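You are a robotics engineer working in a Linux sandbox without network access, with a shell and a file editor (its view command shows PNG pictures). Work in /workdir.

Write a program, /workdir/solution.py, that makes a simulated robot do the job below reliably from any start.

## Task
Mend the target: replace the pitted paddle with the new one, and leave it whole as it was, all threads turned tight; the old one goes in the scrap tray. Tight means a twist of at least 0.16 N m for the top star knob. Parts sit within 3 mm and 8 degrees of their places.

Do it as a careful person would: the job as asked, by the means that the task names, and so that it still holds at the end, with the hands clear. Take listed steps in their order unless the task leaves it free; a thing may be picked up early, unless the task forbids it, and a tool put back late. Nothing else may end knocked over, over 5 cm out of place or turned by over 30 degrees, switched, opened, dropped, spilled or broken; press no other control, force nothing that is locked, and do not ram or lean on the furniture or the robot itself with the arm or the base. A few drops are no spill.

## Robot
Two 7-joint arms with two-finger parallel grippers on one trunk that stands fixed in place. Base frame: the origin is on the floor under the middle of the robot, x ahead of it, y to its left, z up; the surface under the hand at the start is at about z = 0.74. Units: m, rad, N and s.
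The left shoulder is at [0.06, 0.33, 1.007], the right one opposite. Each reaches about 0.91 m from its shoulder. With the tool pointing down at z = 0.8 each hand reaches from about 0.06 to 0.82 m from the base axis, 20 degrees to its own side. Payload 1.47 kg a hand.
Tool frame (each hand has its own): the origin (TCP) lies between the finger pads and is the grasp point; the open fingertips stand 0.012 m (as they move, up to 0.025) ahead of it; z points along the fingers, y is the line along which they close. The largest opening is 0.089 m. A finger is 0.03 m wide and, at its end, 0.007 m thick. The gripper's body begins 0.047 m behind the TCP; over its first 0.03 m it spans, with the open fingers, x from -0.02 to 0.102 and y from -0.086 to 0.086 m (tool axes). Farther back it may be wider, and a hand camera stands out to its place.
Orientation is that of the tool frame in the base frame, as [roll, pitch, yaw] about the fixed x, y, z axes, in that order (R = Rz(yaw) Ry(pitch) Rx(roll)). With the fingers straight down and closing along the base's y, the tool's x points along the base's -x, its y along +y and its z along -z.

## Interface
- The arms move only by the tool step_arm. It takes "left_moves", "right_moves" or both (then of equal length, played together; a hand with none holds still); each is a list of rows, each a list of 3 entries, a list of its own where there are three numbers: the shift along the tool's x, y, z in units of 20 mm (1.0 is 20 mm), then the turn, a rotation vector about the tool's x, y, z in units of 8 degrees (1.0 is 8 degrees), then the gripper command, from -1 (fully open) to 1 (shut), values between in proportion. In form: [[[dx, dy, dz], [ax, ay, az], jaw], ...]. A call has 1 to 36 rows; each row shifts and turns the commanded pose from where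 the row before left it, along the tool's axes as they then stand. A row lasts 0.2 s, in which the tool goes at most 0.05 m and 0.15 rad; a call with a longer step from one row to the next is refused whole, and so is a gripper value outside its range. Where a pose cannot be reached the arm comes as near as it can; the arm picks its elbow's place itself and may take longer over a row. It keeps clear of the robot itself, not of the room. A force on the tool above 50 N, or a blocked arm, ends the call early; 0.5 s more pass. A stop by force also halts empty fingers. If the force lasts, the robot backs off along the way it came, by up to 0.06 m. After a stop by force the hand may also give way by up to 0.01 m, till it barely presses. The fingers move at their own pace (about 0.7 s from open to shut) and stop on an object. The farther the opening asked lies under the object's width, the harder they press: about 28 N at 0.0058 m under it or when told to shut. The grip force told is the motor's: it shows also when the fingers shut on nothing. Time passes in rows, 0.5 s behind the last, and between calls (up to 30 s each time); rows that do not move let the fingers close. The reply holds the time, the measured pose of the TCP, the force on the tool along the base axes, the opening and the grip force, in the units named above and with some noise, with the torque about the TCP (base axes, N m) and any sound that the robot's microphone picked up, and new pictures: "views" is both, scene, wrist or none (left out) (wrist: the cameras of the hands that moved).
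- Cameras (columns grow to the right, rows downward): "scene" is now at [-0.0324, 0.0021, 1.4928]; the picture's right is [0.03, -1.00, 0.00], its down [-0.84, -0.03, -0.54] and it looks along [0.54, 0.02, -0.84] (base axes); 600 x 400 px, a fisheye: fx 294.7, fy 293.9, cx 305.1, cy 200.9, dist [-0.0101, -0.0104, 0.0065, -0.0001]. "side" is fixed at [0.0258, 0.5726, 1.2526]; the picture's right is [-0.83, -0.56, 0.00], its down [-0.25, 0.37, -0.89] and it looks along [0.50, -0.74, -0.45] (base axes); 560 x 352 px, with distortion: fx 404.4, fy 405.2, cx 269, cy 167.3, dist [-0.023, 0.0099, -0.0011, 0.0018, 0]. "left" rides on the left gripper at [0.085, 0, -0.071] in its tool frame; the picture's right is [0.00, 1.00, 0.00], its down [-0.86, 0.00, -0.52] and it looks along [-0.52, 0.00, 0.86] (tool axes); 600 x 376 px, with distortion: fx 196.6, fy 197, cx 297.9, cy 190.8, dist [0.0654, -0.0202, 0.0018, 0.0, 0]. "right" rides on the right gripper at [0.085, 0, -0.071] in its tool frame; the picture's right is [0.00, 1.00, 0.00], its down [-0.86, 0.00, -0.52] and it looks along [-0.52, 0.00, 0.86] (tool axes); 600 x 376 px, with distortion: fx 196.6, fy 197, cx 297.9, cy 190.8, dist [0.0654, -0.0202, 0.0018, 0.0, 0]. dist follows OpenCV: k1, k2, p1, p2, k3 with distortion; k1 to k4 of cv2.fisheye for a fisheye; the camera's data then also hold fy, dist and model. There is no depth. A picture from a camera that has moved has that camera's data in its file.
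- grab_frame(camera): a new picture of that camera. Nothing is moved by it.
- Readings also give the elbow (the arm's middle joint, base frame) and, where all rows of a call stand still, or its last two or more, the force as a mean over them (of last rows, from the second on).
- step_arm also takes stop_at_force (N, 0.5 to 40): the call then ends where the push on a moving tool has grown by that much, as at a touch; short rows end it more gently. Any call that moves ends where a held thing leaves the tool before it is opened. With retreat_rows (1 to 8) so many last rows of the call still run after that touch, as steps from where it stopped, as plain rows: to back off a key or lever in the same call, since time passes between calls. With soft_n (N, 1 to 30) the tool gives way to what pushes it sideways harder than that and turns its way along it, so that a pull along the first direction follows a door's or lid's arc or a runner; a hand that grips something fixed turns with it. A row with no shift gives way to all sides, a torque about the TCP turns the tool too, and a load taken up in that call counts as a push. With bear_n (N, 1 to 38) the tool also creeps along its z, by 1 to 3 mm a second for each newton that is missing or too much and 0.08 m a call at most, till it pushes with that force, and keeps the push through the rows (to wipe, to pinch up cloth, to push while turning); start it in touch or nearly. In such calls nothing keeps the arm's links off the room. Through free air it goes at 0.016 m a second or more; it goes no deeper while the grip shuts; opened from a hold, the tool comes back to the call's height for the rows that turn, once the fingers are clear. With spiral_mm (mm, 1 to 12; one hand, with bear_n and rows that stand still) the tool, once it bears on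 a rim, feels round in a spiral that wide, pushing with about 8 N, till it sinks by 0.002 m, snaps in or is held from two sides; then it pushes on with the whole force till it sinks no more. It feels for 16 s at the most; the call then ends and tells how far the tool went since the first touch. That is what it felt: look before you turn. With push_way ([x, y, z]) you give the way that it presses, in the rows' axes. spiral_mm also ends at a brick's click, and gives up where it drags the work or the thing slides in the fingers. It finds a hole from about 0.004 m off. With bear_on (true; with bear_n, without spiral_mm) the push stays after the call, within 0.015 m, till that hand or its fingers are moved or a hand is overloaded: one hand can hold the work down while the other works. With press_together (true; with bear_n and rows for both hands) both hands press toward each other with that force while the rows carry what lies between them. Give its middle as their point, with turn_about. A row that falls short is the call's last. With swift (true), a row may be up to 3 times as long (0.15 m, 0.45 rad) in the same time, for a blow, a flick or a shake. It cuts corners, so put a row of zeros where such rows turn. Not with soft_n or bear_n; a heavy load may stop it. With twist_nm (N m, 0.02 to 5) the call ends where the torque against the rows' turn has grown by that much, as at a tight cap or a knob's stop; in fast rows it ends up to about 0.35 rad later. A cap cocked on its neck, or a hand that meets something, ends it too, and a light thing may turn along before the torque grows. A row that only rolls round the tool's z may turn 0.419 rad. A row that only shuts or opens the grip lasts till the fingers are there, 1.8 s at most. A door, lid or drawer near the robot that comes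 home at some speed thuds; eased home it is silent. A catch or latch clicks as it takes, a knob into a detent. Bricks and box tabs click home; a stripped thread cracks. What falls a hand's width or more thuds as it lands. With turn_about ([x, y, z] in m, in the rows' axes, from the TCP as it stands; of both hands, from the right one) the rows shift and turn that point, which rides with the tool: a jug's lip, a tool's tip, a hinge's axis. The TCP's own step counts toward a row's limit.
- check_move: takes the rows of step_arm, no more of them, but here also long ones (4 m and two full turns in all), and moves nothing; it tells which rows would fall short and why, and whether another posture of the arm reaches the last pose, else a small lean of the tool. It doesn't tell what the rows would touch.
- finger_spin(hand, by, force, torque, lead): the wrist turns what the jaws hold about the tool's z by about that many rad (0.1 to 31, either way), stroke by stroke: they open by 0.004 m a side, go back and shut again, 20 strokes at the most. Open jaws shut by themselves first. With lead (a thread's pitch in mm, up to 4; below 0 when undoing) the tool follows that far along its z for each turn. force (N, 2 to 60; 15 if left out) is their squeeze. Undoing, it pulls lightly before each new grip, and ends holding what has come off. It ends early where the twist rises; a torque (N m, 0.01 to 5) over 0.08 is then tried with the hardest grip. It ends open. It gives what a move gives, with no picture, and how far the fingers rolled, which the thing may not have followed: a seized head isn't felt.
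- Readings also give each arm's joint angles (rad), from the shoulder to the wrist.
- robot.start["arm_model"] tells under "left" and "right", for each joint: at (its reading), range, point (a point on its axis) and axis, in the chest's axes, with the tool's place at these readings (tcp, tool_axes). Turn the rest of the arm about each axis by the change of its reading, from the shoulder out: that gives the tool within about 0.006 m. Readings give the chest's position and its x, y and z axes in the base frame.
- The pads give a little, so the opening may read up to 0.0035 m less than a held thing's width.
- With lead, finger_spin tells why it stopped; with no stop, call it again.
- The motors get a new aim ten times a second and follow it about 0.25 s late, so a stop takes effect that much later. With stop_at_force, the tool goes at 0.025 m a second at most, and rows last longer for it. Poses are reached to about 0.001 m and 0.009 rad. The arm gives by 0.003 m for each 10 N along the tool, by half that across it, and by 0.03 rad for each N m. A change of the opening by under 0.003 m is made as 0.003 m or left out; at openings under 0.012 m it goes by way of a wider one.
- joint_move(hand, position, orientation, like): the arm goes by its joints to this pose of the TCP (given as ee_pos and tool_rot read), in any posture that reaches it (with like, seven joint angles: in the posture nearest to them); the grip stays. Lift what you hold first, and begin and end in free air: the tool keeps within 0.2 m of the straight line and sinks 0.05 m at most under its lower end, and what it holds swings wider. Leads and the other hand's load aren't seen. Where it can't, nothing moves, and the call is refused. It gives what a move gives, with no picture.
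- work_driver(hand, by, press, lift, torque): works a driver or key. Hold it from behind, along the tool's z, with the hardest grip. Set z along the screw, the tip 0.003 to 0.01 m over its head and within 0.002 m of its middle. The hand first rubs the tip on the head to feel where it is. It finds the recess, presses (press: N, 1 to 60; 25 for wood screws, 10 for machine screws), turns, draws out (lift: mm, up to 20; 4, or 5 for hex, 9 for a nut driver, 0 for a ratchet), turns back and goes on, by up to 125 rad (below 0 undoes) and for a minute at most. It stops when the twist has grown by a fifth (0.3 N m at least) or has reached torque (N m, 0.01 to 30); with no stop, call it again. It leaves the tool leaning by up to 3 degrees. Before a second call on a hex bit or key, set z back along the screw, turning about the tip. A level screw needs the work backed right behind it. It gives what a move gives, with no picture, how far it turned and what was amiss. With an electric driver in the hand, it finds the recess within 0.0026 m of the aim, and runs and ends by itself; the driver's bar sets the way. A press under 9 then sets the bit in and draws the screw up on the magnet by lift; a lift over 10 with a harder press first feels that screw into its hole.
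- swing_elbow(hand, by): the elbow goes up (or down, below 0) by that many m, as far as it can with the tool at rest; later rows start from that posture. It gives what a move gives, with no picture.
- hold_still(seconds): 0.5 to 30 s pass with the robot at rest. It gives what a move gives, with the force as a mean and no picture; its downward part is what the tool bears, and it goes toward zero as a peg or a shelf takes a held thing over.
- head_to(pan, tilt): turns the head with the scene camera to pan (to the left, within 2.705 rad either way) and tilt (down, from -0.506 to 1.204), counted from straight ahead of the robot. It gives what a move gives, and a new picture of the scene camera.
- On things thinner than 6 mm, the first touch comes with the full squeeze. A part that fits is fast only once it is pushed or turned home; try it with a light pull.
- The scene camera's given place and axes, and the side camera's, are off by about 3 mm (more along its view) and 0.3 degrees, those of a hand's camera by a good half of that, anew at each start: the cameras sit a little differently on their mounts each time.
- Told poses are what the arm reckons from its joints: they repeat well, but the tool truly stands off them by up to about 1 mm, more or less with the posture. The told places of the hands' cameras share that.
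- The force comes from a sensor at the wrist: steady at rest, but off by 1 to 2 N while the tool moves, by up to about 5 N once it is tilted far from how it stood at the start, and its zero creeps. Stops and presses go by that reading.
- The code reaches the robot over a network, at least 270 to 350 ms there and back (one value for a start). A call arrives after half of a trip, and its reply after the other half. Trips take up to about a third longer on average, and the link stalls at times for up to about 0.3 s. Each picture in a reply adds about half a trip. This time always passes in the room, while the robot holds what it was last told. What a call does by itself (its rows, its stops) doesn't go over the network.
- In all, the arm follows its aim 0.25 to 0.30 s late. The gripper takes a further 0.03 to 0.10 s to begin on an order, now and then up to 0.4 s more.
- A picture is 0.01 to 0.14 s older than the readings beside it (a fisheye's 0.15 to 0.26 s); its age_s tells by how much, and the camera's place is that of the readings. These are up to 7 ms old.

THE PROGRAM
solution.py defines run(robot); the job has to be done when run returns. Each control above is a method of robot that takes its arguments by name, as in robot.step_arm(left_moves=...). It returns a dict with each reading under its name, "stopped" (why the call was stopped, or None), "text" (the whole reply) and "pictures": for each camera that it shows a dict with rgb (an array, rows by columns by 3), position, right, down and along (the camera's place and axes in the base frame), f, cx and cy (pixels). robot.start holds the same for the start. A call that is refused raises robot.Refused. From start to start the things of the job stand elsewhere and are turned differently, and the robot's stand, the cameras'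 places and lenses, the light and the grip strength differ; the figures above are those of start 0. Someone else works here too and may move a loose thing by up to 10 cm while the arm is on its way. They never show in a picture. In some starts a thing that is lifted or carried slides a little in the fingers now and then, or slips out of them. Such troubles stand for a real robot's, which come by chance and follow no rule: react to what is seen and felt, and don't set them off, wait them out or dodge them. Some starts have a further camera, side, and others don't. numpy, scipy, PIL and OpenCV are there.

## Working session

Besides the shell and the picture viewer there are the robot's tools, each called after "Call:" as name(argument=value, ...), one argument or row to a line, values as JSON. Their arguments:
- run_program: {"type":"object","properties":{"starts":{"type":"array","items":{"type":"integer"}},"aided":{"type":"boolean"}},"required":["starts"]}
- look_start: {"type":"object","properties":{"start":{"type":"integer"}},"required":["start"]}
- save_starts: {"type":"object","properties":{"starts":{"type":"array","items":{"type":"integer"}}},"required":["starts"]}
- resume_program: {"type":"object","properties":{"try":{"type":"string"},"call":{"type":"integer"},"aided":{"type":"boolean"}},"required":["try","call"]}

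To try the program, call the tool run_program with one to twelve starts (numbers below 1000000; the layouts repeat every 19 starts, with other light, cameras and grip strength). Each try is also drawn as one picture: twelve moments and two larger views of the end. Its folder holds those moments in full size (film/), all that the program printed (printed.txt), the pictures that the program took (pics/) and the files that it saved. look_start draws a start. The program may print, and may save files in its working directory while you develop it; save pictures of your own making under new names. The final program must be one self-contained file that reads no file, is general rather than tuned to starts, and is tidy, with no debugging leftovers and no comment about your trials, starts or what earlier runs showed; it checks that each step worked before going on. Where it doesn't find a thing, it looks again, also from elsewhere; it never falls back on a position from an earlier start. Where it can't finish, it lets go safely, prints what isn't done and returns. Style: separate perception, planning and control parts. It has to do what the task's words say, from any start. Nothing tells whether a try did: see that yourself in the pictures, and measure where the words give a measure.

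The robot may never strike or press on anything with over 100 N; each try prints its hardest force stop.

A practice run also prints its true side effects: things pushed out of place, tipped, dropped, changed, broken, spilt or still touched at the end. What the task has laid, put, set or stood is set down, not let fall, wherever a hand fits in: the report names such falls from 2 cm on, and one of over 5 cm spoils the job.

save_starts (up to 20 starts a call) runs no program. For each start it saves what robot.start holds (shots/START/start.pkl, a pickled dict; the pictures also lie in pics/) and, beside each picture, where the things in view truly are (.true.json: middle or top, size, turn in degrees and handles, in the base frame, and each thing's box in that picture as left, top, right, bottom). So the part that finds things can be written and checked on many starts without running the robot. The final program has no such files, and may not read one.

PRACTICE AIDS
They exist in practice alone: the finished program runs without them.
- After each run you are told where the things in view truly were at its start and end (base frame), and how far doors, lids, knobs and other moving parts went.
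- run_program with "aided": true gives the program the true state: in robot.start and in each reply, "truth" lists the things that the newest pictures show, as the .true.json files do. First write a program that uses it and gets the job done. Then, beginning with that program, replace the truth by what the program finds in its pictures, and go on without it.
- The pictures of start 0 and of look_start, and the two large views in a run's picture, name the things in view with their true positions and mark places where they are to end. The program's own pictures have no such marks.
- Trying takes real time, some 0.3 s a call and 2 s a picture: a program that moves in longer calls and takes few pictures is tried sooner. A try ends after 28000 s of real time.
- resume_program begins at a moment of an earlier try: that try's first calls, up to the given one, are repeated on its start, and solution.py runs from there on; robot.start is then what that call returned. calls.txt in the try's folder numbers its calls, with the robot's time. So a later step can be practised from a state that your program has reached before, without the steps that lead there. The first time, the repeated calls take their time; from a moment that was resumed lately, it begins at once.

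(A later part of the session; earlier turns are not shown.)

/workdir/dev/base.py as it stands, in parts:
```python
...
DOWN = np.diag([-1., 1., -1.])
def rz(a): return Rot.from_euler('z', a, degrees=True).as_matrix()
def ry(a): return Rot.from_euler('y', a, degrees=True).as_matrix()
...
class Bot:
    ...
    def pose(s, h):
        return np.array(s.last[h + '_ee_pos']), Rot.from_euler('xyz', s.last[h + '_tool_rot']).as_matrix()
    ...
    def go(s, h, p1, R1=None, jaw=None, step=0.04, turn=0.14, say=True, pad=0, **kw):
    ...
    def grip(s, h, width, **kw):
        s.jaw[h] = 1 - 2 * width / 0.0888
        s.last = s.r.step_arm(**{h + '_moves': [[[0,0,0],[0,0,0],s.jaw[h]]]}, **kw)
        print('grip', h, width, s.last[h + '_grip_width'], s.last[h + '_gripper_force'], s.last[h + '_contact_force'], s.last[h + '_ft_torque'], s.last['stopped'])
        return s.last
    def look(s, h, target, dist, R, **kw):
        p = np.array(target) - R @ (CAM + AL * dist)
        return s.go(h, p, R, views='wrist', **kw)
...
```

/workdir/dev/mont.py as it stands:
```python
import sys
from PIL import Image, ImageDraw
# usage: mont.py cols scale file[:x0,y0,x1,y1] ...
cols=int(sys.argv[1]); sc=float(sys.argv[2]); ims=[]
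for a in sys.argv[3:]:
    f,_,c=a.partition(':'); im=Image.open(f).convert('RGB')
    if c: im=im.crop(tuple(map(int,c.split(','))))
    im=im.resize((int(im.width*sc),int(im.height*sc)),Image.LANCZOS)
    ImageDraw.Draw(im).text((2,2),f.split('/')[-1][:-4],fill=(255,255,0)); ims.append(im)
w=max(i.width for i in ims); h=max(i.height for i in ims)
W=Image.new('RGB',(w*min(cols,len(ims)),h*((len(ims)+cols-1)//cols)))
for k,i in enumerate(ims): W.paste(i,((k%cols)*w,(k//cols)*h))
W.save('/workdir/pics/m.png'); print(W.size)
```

```bash
cd /workdir; grep -v "^\[(" runs/003_start0/printed.txt | head -22 | cut -c1-220; ls runs/003_start0/pics | grep png; tail -12 runs/003_start0/calls.txt
```

```text
go left [0.3491 0.3001 1.1   ] err [-0.9  0.1  0. ] [-0.07 -0.06 -0.  ] F [-0.1, -0.1, 0.1] w 0.0888 None t 2.1
go right [ 0.4202 -0.1209  0.8508] err [ 0.2 -0.9  0.8] [-0.21  0.23 -0.03] F [-0.1, -0.1, -0.2] w 0.0888 None t 4.7
go right [ 0.4208 -0.1195  0.7524] err [0.8 0.5 7.4] [ 0.21 -0.06 -0.09] F [-0.3, 0.5, 0.4] w 0.0888 stopped in row 21 (right hand): the force on the tool changed by as much as was asked; the commanded pose now lies on t
   | time_s: 11.7 / right joints allow a turn about the tool's z of: [6.283, -0.349] / stopped in row 21 (right hand): the force on the tool changed by as much as was asked; the commanded pose now lies on the row's line,
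go right [ 0.4194 -0.1202  0.7611] err [-0.6 -0.2 16.1] [-0.32 -0.11 -0.09] F [-0.1, 0.3, 0.4] w 0.0601 stopped in row 13 (right hand): the force on the tool changed by as much as was asked; the commanded pose now lies o
   | time_s: 16.7 / right joints allow a turn about the tool's z of: [6.283, -0.349] / stopped in row 13 (right hand): the force on the tool changed by as much as was asked; the commanded pose now lies on the row's line,
go right [ 0.4199 -0.1197  0.7635] err [-0.1  0.3 18.5] [ 0.09 -0.11 -0.03] F [0.1, 0.4, 0.5] w 0.0449 stopped in row 11 (right hand): the force on the tool changed by as much as was asked; the commanded pose now lies on
   | time_s: 21.3 / right joints allow a turn about the tool's z of: [6.283, -0.349] / stopped in row 11 (right hand): the force on the tool changed by as much as was asked; the commanded pose now lies on the row's line,
go right [ 0.4199 -0.1198  0.7649] err [-0.1  0.2 19.9] [ 0.21 -0.11 -0.03] F [-0.3, 0.4, 0.4] w 0.03 stopped in row 9 (right hand): the force on the tool changed by as much as was asked; the commanded pose now lies on t
   | time_s: 25.6 / right joints allow a turn about the tool's z of: [6.283, -0.349] / stopped in row 9 (right hand): the force on the tool changed by as much as was asked; the commanded pose now lies on the row's line, 
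go right [ 0.42   -0.1204  0.7654] err [ 0.  -0.4 20.4] [-0.38  0.4   0.04] F [-0.3, 0.0, 1.0] w 0.0179 stopped in row 9 (right hand): the force on the tool changed by as much as was asked; the commanded pose now lies on
   | time_s: 29.9 / right joints allow a turn about the tool's z of: [6.283, -0.349] / stopped in row 9 (right hand): the force on the tool changed by as much as was asked; the commanded pose now lies on the row's line, 
go right [ 0.4209 -0.1204  0.7648] err [ 0.9 -0.4 19.8] [ 0.09 -0.06 -0.09] F [0.0, 0.5, 0.5] w 0.004 stopped in row 10 (right hand): the force on the tool changed by as much as was asked; the commanded pose now lies on 
   | time_s: 34.2 / right joints allow a turn about the tool's z of: [6.283, -0.349] / stopped in row 10 (right hand): the force on the tool changed by as much as was asked; the commanded pose now lies on the row's line,
go right [ 0.418  -0.1195  0.9994] err [-2.   0.5 -0.6] [-0.02 -0.52  0.21] F [-0.4, 0.5, -0.3] w 0.0556 None t 36.3
go right [ 0.5462 -0.0868  0.9799] err [ 0.2  0.2 -0.1] [0.11 0.38 0.01] F [-0.1, 0.6, 0.4] w 0.0556 None t 39.5
go right [ 0.5465 -0.0876  0.9351] err [ 0.5 -0.6  0.1] [ 0.17 -0.09  0.07] F [0.0, 0.6, -0.1] w 0.0556 None t 42.2
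grip right 0.02 0.0331 27.7 [-2.3, -1.4, 0.3] [-0.09, -0.02, 0.06] None
[ 0.5466 -0.0877  0.9381] [3.133, -0.011, 3.136] 0.0497 0.1 [0.3, 0.2, 0.0] None 108.7
   | time_s: 108.7 / fingers rolled: -14.137 / strokes: 6
[ 0.5464 -0.0873  0.9411] [-3.131, -0.01, -3.14] 0.0484 0.1 [-0.2, 0.6, 0.1] None 172.9
   | time_s: 172.9 / fingers rolled: -12.566 / strokes: 5
000_left.png
000_right.png
000_scene.png
000_side.png
023_right.png
025_right.png
028_right.png
031_right.png
034_right.png
13 31.5 s step_arm
14 34.2 s step_arm
15 36.3 s step_arm
16 39.5 s step_arm
17 42.2 s step_arm
18 43.8 s step_arm
19 108.7 s finger_spin
20 109.0 s grab_frame
21 172.9 s finger_spin
22 173.3 s grab_frame
23 234.2 s finger_spin
24 234.6 s grab_frame
```

```bash
cd /workdir; cat > dev/e3.py <<'E'
def short(rep):
    keep = [l for l in rep['text'].split('\n') if not l.startswith(('left_', 'right_', 'chest', 'head', 'truth'))]
    print('   |', ' / '.join(keep)[:600])
def tr(rep, *names):
    print('   T', [(t['name'], t['centre'], t['yaw'], t['tilt']) for t in rep['truth'] if 'centre' in t and 'yaw' in t and any(n in t['name'] for n in names)])
def J(w): return 1 - 2 * w / 0.0888
def run(robot):
    b = Bot(robot)
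    b.last = robot.hold_still(seconds=0.5)
    b.jaw['right'] = 1.0
    p, R = b.pose('right')
    b.go('right', p + [0, 0, 0.03], R, step=0.01, views='wrist')
    tr(b.last, 'knob')
    b.go('left', [0.45, 0.15, 1.0], rz(45) @ DOWN)
    b.look('left', [0.546, -0.087, 0.93], 0.19, rz(-45) @ ry(-59) @ DOWN)
    b.go('right', [0.50, -0.18, 1.0], DOWN)
    b.look('left', [0.546, -0.087, 0.905], 0.085, rz(-20) @ ry(-35) @ DOWN) if False else None
    b.go('left', [0.40, 0.12, 1.0], rz(-45) @ ry(-30) @ DOWN)
    b.go('left', [0.35, 0.3, 1.1], DOWN)
    b.go('right', [0.40, -0.15, 0.95], DOWN)
    b.go('right', [0.40, -0.15, 0.80], DOWN, views='wrist')
    b.go('right', [0.40, -0.15, 0.755], DOWN, stop_at_force=2.0, step=0.002, views='wrist')
    tr(b.last, 'knob')
    b.grip('right', 0.05, views='wrist')
    tr(b.last, 'knob')
    b.go('right', [0.40, -0.15, 0.81], DOWN, views='wrist')
    tr(b.last, 'knob')
    b.go('right', [0.45, -0.12, 0.97], DOWN, jaw=-1)
    b.go('right', [0.555, -0.09, 0.95], rz(-20) @ ry(-10) @ DOWN)
    b.go('right', [0.57, -0.096, 0.915], rz(-20) @ ry(-20) @ DOWN, views='wrist') if False else None
    b.go('right', [0.57, -0.096, 0.945], rz(-20) @ DOWN, views='wrist')
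    b.go('right', [0.52, -0.078, 0.945], rz(-20) @ ry(-30) @ DOWN, views='wrist')
    b.go('right', [0.54, -0.087, 0.94], rz(-110) @ DOWN, views='wrist')
E
cat dev/base.py dev/e3.py > solution.py
```

```text
(no output)
```

Call:
resume_program(
  try="003_start0",
  call=24,
  aided=true,
)

```text
start 0: the program ran to its end; ended at 271 s after 17 calls; force stops 0; side effects: none; picture: runs/004_start0/film.png
truly, at the start (base frame, m): target stand middle [0.546, -0.087, 0.826], turned -110.0 degrees; white paddle middle [0.532, -0.125, 0.789], turned -110.0 degrees; brass sleeve middle [0.546, -0.087, 0.813], turned -110.0 degrees; new paddle middle [0.398, -0.357, 0.746], turned 168.0 degrees; brass sleeve middle [0.546, -0.086, 0.861], turned -110.0 degrees; yellow paddle middle [0.532, -0.125, 0.884], turned -110.0 degrees; top star knob middle [0.546, -0.087, 0.914], turned -110.0 degrees; pitted paddle middle [0.56, -0.049, 0.837], turned 70.0 degrees; scrap tray top [0.485, 0.14, 0.744], turned -90.0 degrees; scrap tray middle [0.485, 0.14, 0.755], turned -90.0 degrees; wooden peg block middle [0.442, -0.272, 0.765], turned -97.0 degrees
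truly, at the end (base frame, m): target stand middle [0.546, -0.087, 0.826], turned -110.0 degrees; white paddle middle [0.532, -0.125, 0.789], turned -110.0 degrees; brass sleeve middle [0.546, -0.087, 0.813], turned -110.0 degrees; new paddle middle [0.398, -0.357, 0.746], turned 168.0 degrees; brass sleeve middle [0.546, -0.086, 0.861], turned -110.0 degrees; yellow paddle middle [0.532, -0.125, 0.884], turned -110.0 degrees; top star knob middle [0.399, -0.15, 0.754], turned -17.0 degrees; pitted paddle middle [0.56, -0.049, 0.836], turned 70.0 degrees; scrap tray top [0.485, 0.14, 0.744], turned -90.0 degrees; target leaflet middle [0.77, -0.142, 0.873], turned -90.0 degrees; wooden peg block middle [0.442, -0.272, 0.765], turned -97.0 degrees; scrap tray middle [0.485, 0.14, 0.755], turned -90.0 degrees; mop box middle [0.495, -0.43, 0.748], turned -86.0 degrees; patch pack middle [0.395, -0.43, 0.749], turned -86.0 degrees
truly, parts that move: mailer left inner wall turns from 90 (shut) to 0 (open) degrees: 0 at the start, 0 to 0 on the way, 0 at the end; mailer left wall top turns from 90 (shut) to 0 (open) degrees: 0 at the start, 0 to 0 on the way, 0 at the end
go right [ 0.5458 -0.0867  0.9788] err [-0.1  0.7  0.5] [ 0.08 -0.1  -0.  ] F [-0.5, 0.4, -0.3] w 0.0328 None t 237.7
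   T [('top star knob', [0.545, -0.087, 0.958], -7.0, 1)]
go left [0.4503 0.1496 1.0002] err [ 0.3 -0.4  0.2] [0.15 0.15 0.01] F [0.3, -0.1, 0.3] w 0.0888 None t 240.1
go left [ 0.4856 -0.0267  0.9662] err [-0.0398 -0.0602  0.4368] [-0.14 -0.12  0.2 ] F [-0.4, -0.4, -0.3] w 0.0888 None t 244.8
go right [ 0.4999 -0.1798  0.9995] err [-0.1  0.2 -0.5] [-0.03 -0.11  0.49] F [0.1, 0.5, -0.3] w 0.0328 None t 246.5
go left [0.3998 0.1198 0.9992] err [-0.2 -0.2 -0.8] [-0.06  0.19  0.  ] F [-0.1, -0.6, -0.2] w 0.0888 None t 248.7
go left [0.3496 0.2999 1.1001] err [-0.4 -0.1  0.1] [-0.09 -0.11 -0.02] F [0.3, -0.1, 0.2] w 0.0888 None t 250.9
go right [ 0.4    -0.1509  0.9502] err [ 0.  -0.9  0.2] [-0.02 -0.11  0.32] F [-0.2, 0.0, 0.0] w 0.0328 None t 252.4
go right [ 0.3999 -0.1486  0.8006] err [-0.1  1.4  0.6] [-0.09 -0.11 -0.21] F [-0.1, 0.0, 0.4] w 0.0328 None t 254.0
go right [ 0.3994 -0.1507  0.7752] err [-0.6 -0.7 20.2] [-0.09 -0.11 -0.21] F [-0.4, 0.5, 0.6] w 0.0328 stopped in row 15 (right hand): the force on the tool changed by as much as was asked; the commanded pose now lies on the row's line, as far along as the tool got t 257.9
   T [('top star knob', [0.399, -0.15, 0.754], -17.0, 0)]
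grip right 0.05 0.0497 0.1 [-0.1, 0.5, 0.0] [-0.07, -0.01, 0.01] None
   T [('top star knob', [0.399, -0.15, 0.754], -17.0, 0)]
go right [ 0.4005 -0.1506  0.8103] err [ 0.5 -0.6  0.3] [ 0.09 -0.11  0.32] F [-0.4, 0.1, 0.1] w 0.0497 None t 260.5
   T [('top star knob', [0.399, -0.15, 0.754], -17.0, 0)]
go right [ 0.4501 -0.1197  0.9692] err [ 0.1  0.3 -0.8] [ 0.09  0.23 -0.21] F [0.1, 0.1, 0.1] w 0.0884 None t 262.5
go right [ 0.5563 -0.0893  0.9499] err [ 1.3  0.7 -0.1] [ 0.1   0.36 -0.04] F [0.2, 0.5, 0.3] w 0.0884 None t 263.9
go right [ 0.5691 -0.0961  0.9451] err [-0.9 -0.1  0.1] [-0.19 -0.6   0.26] F [0.2, 0.0, 0.0] w 0.0884 None t 265.2
go right [ 0.5199 -0.0795  0.9448] err [-0.1 -1.5 -0.2] [ 0.22  0.08 -0.1 ] F [1.2, -0.2, 0.4] w 0.0884 None t 266.9
go right [ 0.5408 -0.086   0.9409] err [0.8 1.  0.9] [-0.31  0.33  0.19] F [-0.3, 0.4, 0.3] w 0.0884 None t 270.4
```

```bash
cd /workdir; R=$(ls -d runs/* | tail -1); echo $R; ls $R/pics | grep png
```

```text
runs/004_start0
035_right.png
037_right.png
039_left.png
045_right.png
046_right.png
047_right.png
048_right.png
052_right.png
053_right.png
054_right.png
```

```bash
cd /workdir; P=runs/004_start0/pics; python3 dev/mont.py 3 2.5 $P/037_right.png:180,100,420,340 $P/039_left.png:180,60,420,300 $P/048_right.png:180,60,420,300 $P/052_right.png:180,0,420,240 $P/053_right.png:180,40,420,280 $P/054_right.png:180,40,420,280
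```

```text
(1800, 1200)
```

View /workdir/pics/m.png

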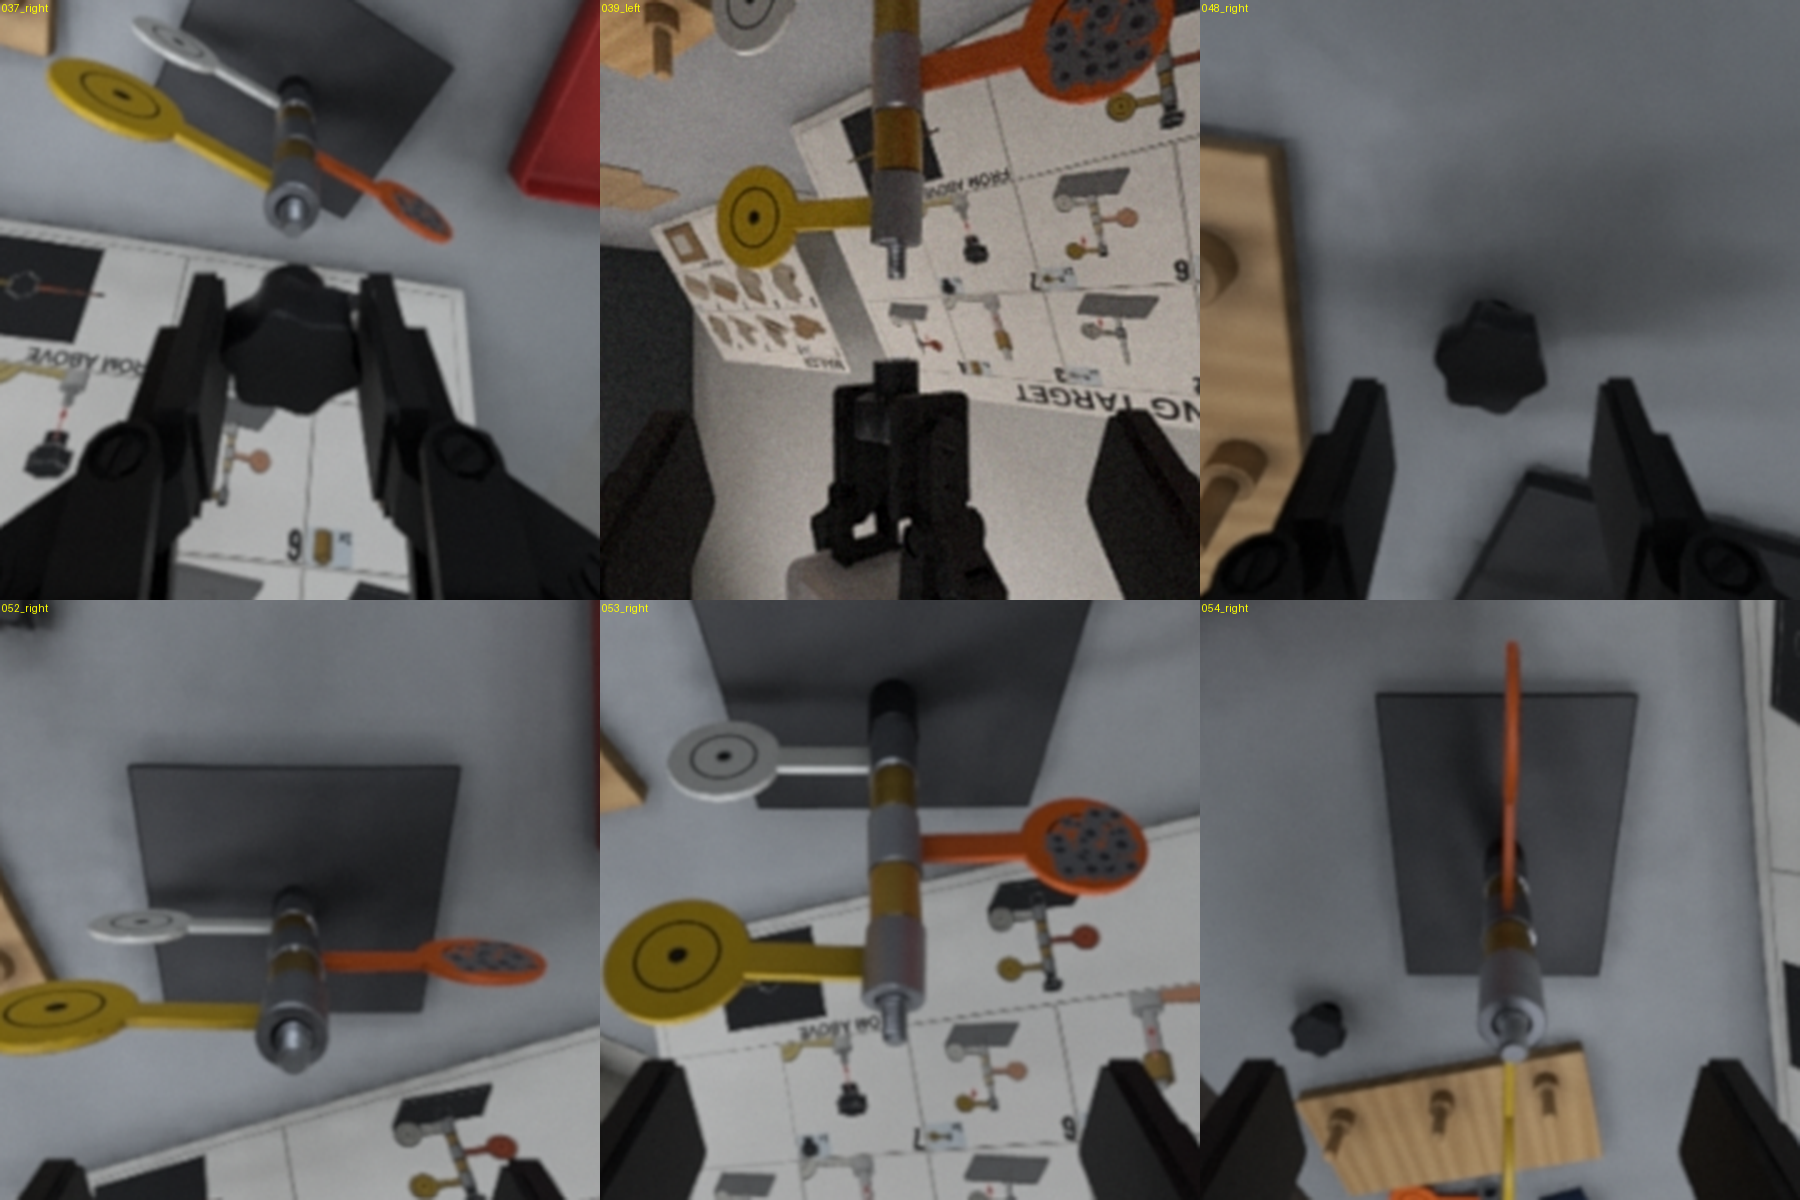

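```bash
cd /workdir; cat >> dev/base.py <<'E'
def J(w): return 1 - 2 * w / 0.0888
def yaw_of(b, h='right'):
    p, R = b.pose(h)
    psi = np.degrees(np.arctan2(-R[1, 0], -R[0, 0]))
    j7 = np.degrees(b.last[h + '_joint angles'][6])
    want = (30 - 180 - j7) if h == 'right' else (-30 + 180 + j7)
    return psi + 360 * np.round((want - psi) / 360)
def goy(b, h, p1, psi, R1=None, **kw):
    if R1 is None: R1 = rz(psi) @ DOWN
    p, R = b.pose(h); now = yaw_of(b, h)
    n = int(abs(psi - now) // 150)
    for i in range(1, n + 1):
        f = i / (n + 1)
        b.go(h, p + f * (np.array(p1) - p), rz(now + f * (psi - now)) @ DOWN, say=False)
    return b.go(h, p1, R1, **kw)
LOG = []
def snap(b, cam, tag):
    r = b.r.grab_frame(camera=cam)
    LOG.append(dict(tag=tag, cam=cam, **{k: v for k, v in r.items() if k != 'text'}, state={k: v for k, v in b.last.items() if k not in ('pictures', 'truth', 'text', 'arm_model')}))
    pickle.dump(LOG, open('log.pkl', 'wb'))
    return r
E
cat > dev/e4.py <<'E'
def run(robot):
    b = Bot(robot); t0 = time.time()
    known = {}
    def note(r):
        for t in r['truth']:
            if 'centre' in t and 'yaw' in t:
                old = known.get(t['name'])
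                if old and 'sleeve' not in t['name'] and t['name'] != 'new paddle' and np.linalg.norm(np.subtract(old['centre'], t['centre'])) > 0.003: print('MOVED', t['name'], old['centre'], t['centre'], b.last['time_s'])
                known[t['name']] = t
    def sn(cam, tag):
        r = snap(b, cam, tag); note(r); return r
    note(robot.start)
    b.go('left', [0.30, 0.30, 1.10], rz(45) @ DOWN, say=False)
    b.go('right', [0.33, -0.38, 1.10], rz(-45) @ DOWN, say=False)
    r = robot.head_to(pan=-0.2, tilt=0.95)
    sn('scene', 'survey'); sn('left', 'survey'); sn('right', 'survey')
    b.go('right', [0.46, -0.2, 1.08], rz(-90) @ ry(15) @ DOWN, say=False); sn('right', 'survey2')
    S = np.array(known['target stand']['centre']); sy = known['target stand']['yaw']
    for psi in (-10, -100, -190):
        goy(b, 'right', [S[0], S[1], 0.975], psi, say=False); sn('right', 'stand')
    def hub():
        t = known['new paddle']; d = rz(t['yaw'])[:, 0]; c = np.array(t['centre']); h = c - 0.0405 * d
        h[2] = 0.75 if t['tilt'] > 45 else c[2] - 0.005 if t['tilt'] > 5.5 else c[2] + 0.003
        return h, t
    h, t = hub(); print('new', t)
    psi = t['yaw'] - 180
    while psi > -15: psi -= 360
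    if psi < -290: psi += 180
    side = psi + 90 if psi < -150 else psi - 90
    goy(b, 'right', [h[0], h[1], 0.99], side, say=False); sn('right', 'new_far')
    print('new', known['new paddle'], b.last['time_s'])
    goy(b, 'right', [h[0], h[1], 0.99], psi, say=False, jaw=J(0.04))
    h, t = hub(); print('new', t)
    b.go('right', h + [0, 0, 0.075], rz(psi) @ DOWN, stop_at_force=None) if False else b.go('right', h + [0, 0, 0.075], rz(psi) @ DOWN, say=False)
    sn('right', 'new_near')
    h2, t = hub(); print('new', t, b.last['time_s'])
    if np.linalg.norm(h2 - h) > 0.003:
        print('NEW MOVED'); return
    b.go('right', h + [0, 0, 0.021], rz(psi) @ DOWN, step=0.005, stop_at_force=4)
    b.grip('right', 0.0)
    def inhand(tag):
        r = sn('right', tag); p, R = b.pose('right'); t = known['new paddle']
        print('  inhand', tag, (R.T @ (np.array(t['centre']) - p) * 1000).round(1), round((t['yaw'] - yaw_of(b)) % 360, 1), t['tilt'], 'w', b.last['right_grip_width'], b.last['right_gripper_force'], 'F', b.last['right_contact_force'], b.last['right_ft_torque'], b.last['stopped'], b.last['time_s'])
    inhand('held')
    b.go('right', [h[0], h[1], 0.99], rz(psi) @ DOWN, step=0.03, say=False); inhand('held')
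    goy(b, 'right', [S[0], S[1], 1.0], psi, say=False, step=0.03); inhand('held')
    b.go('right', [h[0], h[1], 0.99], rz(psi) @ DOWN, step=0.03, say=False); inhand('held')
    print('real', time.time() - t0)
E
cat dev/base.py dev/e4.py > solution.py
```

```text
(no output)
```

Call:
run_program(
  starts=[1,3,4,6,9,10,11,12,13,14,16,18],
  aided=true,
)

```text
start 1: the program ran to its end; ended at 44 s after 28 calls; force stops 0; side effects: tree orange is still touched; picture: runs/005_start1/film.png
truly, at the start (base frame, m): target stand middle [0.392, -0.056, 0.826], turned -19.0 degrees; white paddle middle [0.43, -0.069, 0.789], turned -19.0 degrees; brass sleeve middle [0.392, -0.056, 0.813], turned -19.0 degrees; new paddle middle [0.284, -0.213, 0.756], turned -28.0 degrees; brass sleeve middle [0.392, -0.056, 0.861], turned -19.0 degrees; yellow paddle middle [0.43, -0.069, 0.884], turned -19.0 degrees; top star knob middle [0.392, -0.056, 0.914], turned -19.0 degrees; pitted paddle middle [0.354, -0.043, 0.837], turned 161.0 degrees; scrap tray top [0.385, 0.19, 0.744], turned -90.0 degrees; wooden peg block middle [0.383, -0.225, 0.765], turned -94.0 degrees; scrap tray middle [0.385, 0.19, 0.755], turned -90.0 degrees; patch pack middle [0.295, -0.38, 0.749], turned -86.0 degrees; mop box middle [0.395, -0.38, 0.748], turned -86.0 degrees
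truly, at the end (base frame, m): target stand middle [0.392, -0.056, 0.826], turned -19.0 degrees; white paddle middle [0.43, -0.069, 0.789], turned -19.0 degrees; brass sleeve middle [0.392, -0.056, 0.813], turned -19.0 degrees; new paddle middle [0.283, -0.213, 0.976], turned -28.0 degrees; brass sleeve middle [0.392, -0.056, 0.861], turned -19.0 degrees; yellow paddle middle [0.43, -0.069, 0.884], turned -19.0 degrees; top star knob middle [0.392, -0.056, 0.914], turned -19.0 degrees; pitted paddle middle [0.354, -0.043, 0.837], turned 161.0 degrees; scrap tray top [0.385, 0.19, 0.744], turned -90.0 degrees; wooden peg block middle [0.383, -0.225, 0.765], turned -94.0 degrees; patch pack middle [0.295, -0.38, 0.749], turned -86.0 degrees; mop box middle [0.395, -0.38, 0.748], turned -86.0 degrees; scrap tray middle [0.385, 0.19, 0.755], turned -90.0 degrees; mailer left inner wall middle [0.33, -0.508, 0.741], turned to 0.0 degrees (shut 90.0, open 0.0); mailer left wall top middle [0.33, -0.54, 0.741], turned to 0.0 degrees (shut 90.0, open 0.0)
truly, parts that move: mailer left inner wall turns from 90 (shut) to 0 (open) degrees: 0 at the start, 0 to 0 on the way, 0 at the end; mailer left wall top turns from 90 (shut) to 0 (open) degrees: 0 at the start, 0 to 0 on the way, 0 at the end; mailer left outer wall turns from 90 (shut) to 0 (open) degrees: -0 at the start, -0 to -0 on the way, -0 at the end; mailer left front ear turns from 90 (shut) to 0 (open) degrees: -0 at the start, -0 to -0 on the way, -0 at the end
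new {'name': 'new paddle', 'centre': [0.284, -0.213, 0.756], 'size': [0.1, 0.02, 0.045], 'yaw': -28.0, 'tilt': 93, 'foot_top_z': [0.738, 0.774]}
new {'name': 'new paddle', 'centre': [0.284, -0.213, 0.756], 'size': [0.1, 0.02, 0.045], 'yaw': -28.0, 'tilt': 93, 'foot_top_z': [0.738, 0.774]} 24.1
new {'name': 'new paddle', 'centre': [0.284, -0.213, 0.756], 'size': [0.1, 0.02, 0.045], 'yaw': -28.0, 'tilt': 93, 'foot_top_z': [0.738, 0.774]}
new {'name': 'new paddle', 'centre': [0.284, -0.213, 0.756], 'size': [0.1, 0.02, 0.045], 'yaw': -28.0, 'tilt': 93, 'foot_top_z': [0.738, 0.774]} 29.9
go right [ 0.249  -0.194   0.7702] err [ 0.7594 -0.0136 -0.8   ] [ 0.03 -0.14  0.1 ] F [-0.1, -0.1, -0.3] w 0.0395 None t 33.5
grip right 0.0 0.026 27.7 [-0.4, 0.0, 0.2] [-0.01, -0.02, 0.0] None
  inhand held [39.4 -0.6 13.4] 179.9 92 w 0.026 27.7 F [-0.4, 0.0, 0.2] [-0.01, -0.02, 0.0] None 35.0
  inhand held [39.2  0.1 13.1] 180.0 92 w 0.026 28.4 F [0.2, -0.1, -1.0] [0.03, 0.05, 0.01] None 38.0
  inhand held [39.5  0.7 14.3] 179.9 92 w 0.026 27.9 F [0.2, 0.1, -0.7] [0.0, 0.05, 0.0] None 40.8
  inhand held [39.8 -0.5 13.2] 180.0 92 w 0.026 27.6 F [-0.2, 0.3, -0.9] [-0.03, 0.01, 0.01] None 43.6
real 68.06881809234619

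start 3: the program ran to its end; ended at 43 s after 28 calls; force stops 0; side effects: none; picture: runs/005_start3/film.png
truly, at the start (base frame, m): target stand middle [0.478, -0.062, 0.826], turned -51.0 degrees; white paddle middle [0.503, -0.094, 0.789], turned -51.0 degrees; brass sleeve middle [0.478, -0.062, 0.813], turned -51.0 degrees; new paddle middle [0.257, -0.282, 0.773], turned -141.0 degrees; brass sleeve middle [0.478, -0.062, 0.861], turned -51.0 degrees; yellow paddle middle [0.503, -0.094, 0.884], turned -51.0 degrees; top star knob middle [0.478, -0.062, 0.914], turned -51.0 degrees; pitted paddle middle [0.453, -0.03, 0.836], turned 129.0 degrees; scrap tray top [0.385, 0.14, 0.744], turned -90.0 degrees; scrap tray middle [0.385, 0.14, 0.755], turned -90.0 degrees; wooden peg block middle [0.34, -0.273, 0.765], turned -101.0 degrees
truly, at the end (base frame, m): target stand middle [0.478, -0.062, 0.826], turned -51.0 degrees; white paddle middle [0.503, -0.094, 0.789], turned -51.0 degrees; brass sleeve middle [0.478, -0.062, 0.813], turned -51.0 degrees; new paddle middle [0.257, -0.283, 0.773], turned -142.0 degrees; brass sleeve middle [0.478, -0.062, 0.861], turned -51.0 degrees; yellow paddle middle [0.503, -0.094, 0.884], turned -51.0 degrees; top star knob middle [0.478, -0.062, 0.914], turned -51.0 degrees; pitted paddle middle [0.453, -0.03, 0.836], turned 129.0 degrees; scrap tray top [0.385, 0.14, 0.744], turned -90.0 degrees; wooden peg block middle [0.34, -0.273, 0.765], turned -101.0 degrees; patch pack middle [0.295, -0.43, 0.749], turned -86.0 degrees; mop box middle [0.395, -0.43, 0.748], turned -86.0 degrees; mailer left inner wall middle [0.33, -0.558, 0.741], turned to 0.0 degrees (shut 90.0, open 0.0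); scrap tray middle [0.385, 0.14, 0.755], turned -90.0 degrees; mailer left wall top middle [0.33, -0.59, 0.741], turned to 0.0 degrees (shut 90.0, open 0.0); mailer left outer wall middle [0.33, -0.622, 0.741], turned to -0.0 degrees (shut 90.0, open 0.0)
truly, parts that move: mailer left inner wall turns from 90 (shut) to 0 (open) degrees: 0 at the start, 0 to 0 on the way, 0 at the end; mailer left wall top turns from 90 (shut) to 0 (open) degrees: 0 at the start, 0 to 0 on the way, 0 at the end; mailer left outer wall turns from 90 (shut) to 0 (open) degrees: -0 at the start, -0 to -0 on the way, -0 at the end; mailer left front ear turns from 90 (shut) to 0 (open) degrees: -0 at the start, -0 to -0 on the way, -0 at the end
new {'name': 'new paddle', 'centre': [0.257, -0.282, 0.773], 'size': [0.1, 0.02, 0.045], 'yaw': -141.0, 'tilt': 7, 'foot_top_z': [0.745, 0.801]}
new {'name': 'new paddle', 'centre': [0.257, -0.282, 0.773], 'size': [0.1, 0.02, 0.045], 'yaw': -141.0, 'tilt': 7, 'foot_top_z': [0.745, 0.801]} 23.6
new {'name': 'new paddle', 'centre': [0.257, -0.282, 0.773], 'size': [0.1, 0.02, 0.045], 'yaw': -141.0, 'tilt': 7, 'foot_top_z': [0.745, 0.801]}
new {'name': 'new paddle', 'centre': [0.257, -0.282, 0.773], 'size': [0.1, 0.02, 0.045], 'yaw': -141.0, 'tilt': 7, 'foot_top_z': [0.745, 0.801]} 29.1
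go right [ 0.2877 -0.256   0.805 ] err [-0.7744  0.5125 16.    ] [-0.14  0.03  0.3 ] F [-1.0, -0.3, 1.4] w 0.0395 stopped in row 10 (right hand): the force on the tool changed by as much as was asked; the commanded pose now lies on the row's line, as far along as the tool got t 32.4
grip right 0.0 0.0 21.9 [0.7, 0.7, 3.1] [-0.07, 0.05, 0.01] None
  inhand held [-41.3  -0.3  32.5] 358.8 7 w 0.0 21.9 F [0.7, 0.7, 3.1] [-0.07, 0.05, 0.01] None 33.9
  inhand held [-41.2   1.6  78.8] 359.2 7 w 0.0 22.8 F [-0.1, 0.3, 0.4] [-0.04, -0.01, 0.0] stopped in row 2 (right hand): the held thing left the tool; the commanded pose is now the measured one 35.6
  inhand held [-311.    34.3  227.4] 359.1 7 w 0.0 23.1 F [0.1, 1.3, 0.1] [-0.16, 0.01, 0.01] None 39.2
  inhand held [-42.   -0.7 216.3] 358.7 7 w 0.0 22.9 F [0.0, 0.2, 0.3] [-0.03, 0.02, 0.0] None 42.7
real 58.59918141365051

start 4: the program ran to its end; ended at 45 s after 28 calls; force stops 0; side effects: tree orange is still touched; picture: runs/005_start4/film.png
truly, at the start (base frame, m): target stand middle [0.395, -0.177, 0.826], turned -94.0 degrees; white paddle middle [0.392, -0.217, 0.789], turned -94.0 degrees; brass sleeve middle [0.395, -0.177, 0.813], turned -94.0 degrees; new paddle middle [0.576, -0.223, 0.759], turned -43.0 degrees; brass sleeve middle [0.395, -0.176, 0.861], turned -94.0 degrees; yellow paddle middle [0.392, -0.217, 0.884], turned -94.0 degrees; top star knob middle [0.395, -0.177, 0.914], turned -94.0 degrees; pitted paddle middle [0.398, -0.136, 0.837], turned 86.0 degrees; scrap tray top [0.435, 0.04, 0.744], turned -90.0 degrees; wooden peg block middle [0.44, -0.37, 0.765], turned -90.0 degrees; patch pack middle [0.345, -0.53, 0.749], turned -86.0 degrees; scrap tray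 middle [0.435, 0.04, 0.755], turned -90.0 degrees; mop box middle [0.445, -0.53, 0.748], turned -86.0 degrees
truly, at the end (base frame, m): target stand middle [0.395, -0.177, 0.826], turned -94.0 degrees; white paddle middle [0.392, -0.217, 0.789], turned -94.0 degrees; brass sleeve middle [0.395, -0.177, 0.813], turned -94.0 degrees; new paddle middle [0.578, -0.222, 0.973], turned -42.0 degrees; brass sleeve middle [0.395, -0.176, 0.861], turned -94.0 degrees; yellow paddle middle [0.392, -0.217, 0.884], turned -94.0 degrees; top star knob middle [0.395, -0.177, 0.914], turned -94.0 degrees; pitted paddle middle [0.398, -0.136, 0.837], turned 86.0 degrees; scrap tray top [0.435, 0.04, 0.744], turned -90.0 degrees; target leaflet middle [0.769, -0.225, 0.873], turned -92.0 degrees; wooden peg block middle [0.44, -0.37, 0.765], turned -90.0 degrees; scrap tray middle [0.435, 0.04, 0.755], turned -90.0 degrees; mop box middle [0.445, -0.53, 0.748], turned -86.0 degrees
new {'name': 'new paddle', 'centre': [0.576, -0.223, 0.759], 'size': [0.1, 0.02, 0.045], 'yaw': -43.0, 'tilt': 7, 'foot_top_z': [0.731, 0.787]}
new {'name': 'new paddle', 'centre': [0.576, -0.223, 0.759], 'size': [0.1, 0.02, 0.045], 'yaw': -43.0, 'tilt': 7, 'foot_top_z': [0.731, 0.787]} 25.0
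new {'name': 'new paddle', 'centre': [0.576, -0.223, 0.759], 'size': [0.1, 0.02, 0.045], 'yaw': -43.0, 'tilt': 7, 'foot_top_z': [0.731, 0.787]}
new {'name': 'new paddle', 'centre': [0.576, -0.223, 0.759], 'size': [0.1, 0.02, 0.045], 'yaw': -43.0, 'tilt': 7, 'foot_top_z': [0.731, 0.787]} 30.7
go right [ 0.5462 -0.1956  0.7752] err [-0.1802 -0.2209  0.2   ] [ 0.23 -0.06 -0.09] F [-0.1, 0.1, -0.2] w 0.0396 None t 34.4
grip right 0.0 0.02 27.6 [-0.4, 0.0, 0.4] [-0.01, -0.04, 0.0] None
  inhand held [40.6 -0.2 16.2] 181.1 7 w 0.02 27.6 F [-0.4, 0.0, 0.4] [-0.01, -0.04, 0.0] None 35.7
  inhand held [40.3 -0.3 15.3] 181.1 7 w 0.02 28.0 F [0.2, 0.4, -1.7] [-0.05, 0.07, 0.0] None 38.8
  inhand held [41.3 -0.5 16.6] 181.1 7 w 0.02 28.1 F [-0.1, 0.0, -1.0] [0.01, 0.02, 0.0] None 41.5
  inhand held [41.  -0.9 16.1] 180.7 7 w 0.02 27.9 F [0.1, 0.0, -1.1] [0.03, 0.04, 0.0] None 44.4
real 62.68003249168396

start 6: the program ran to its end; ended at 46 s after 28 calls; force stops 0; side effects: tree orange is still touched; picture: runs/005_start6/film.png
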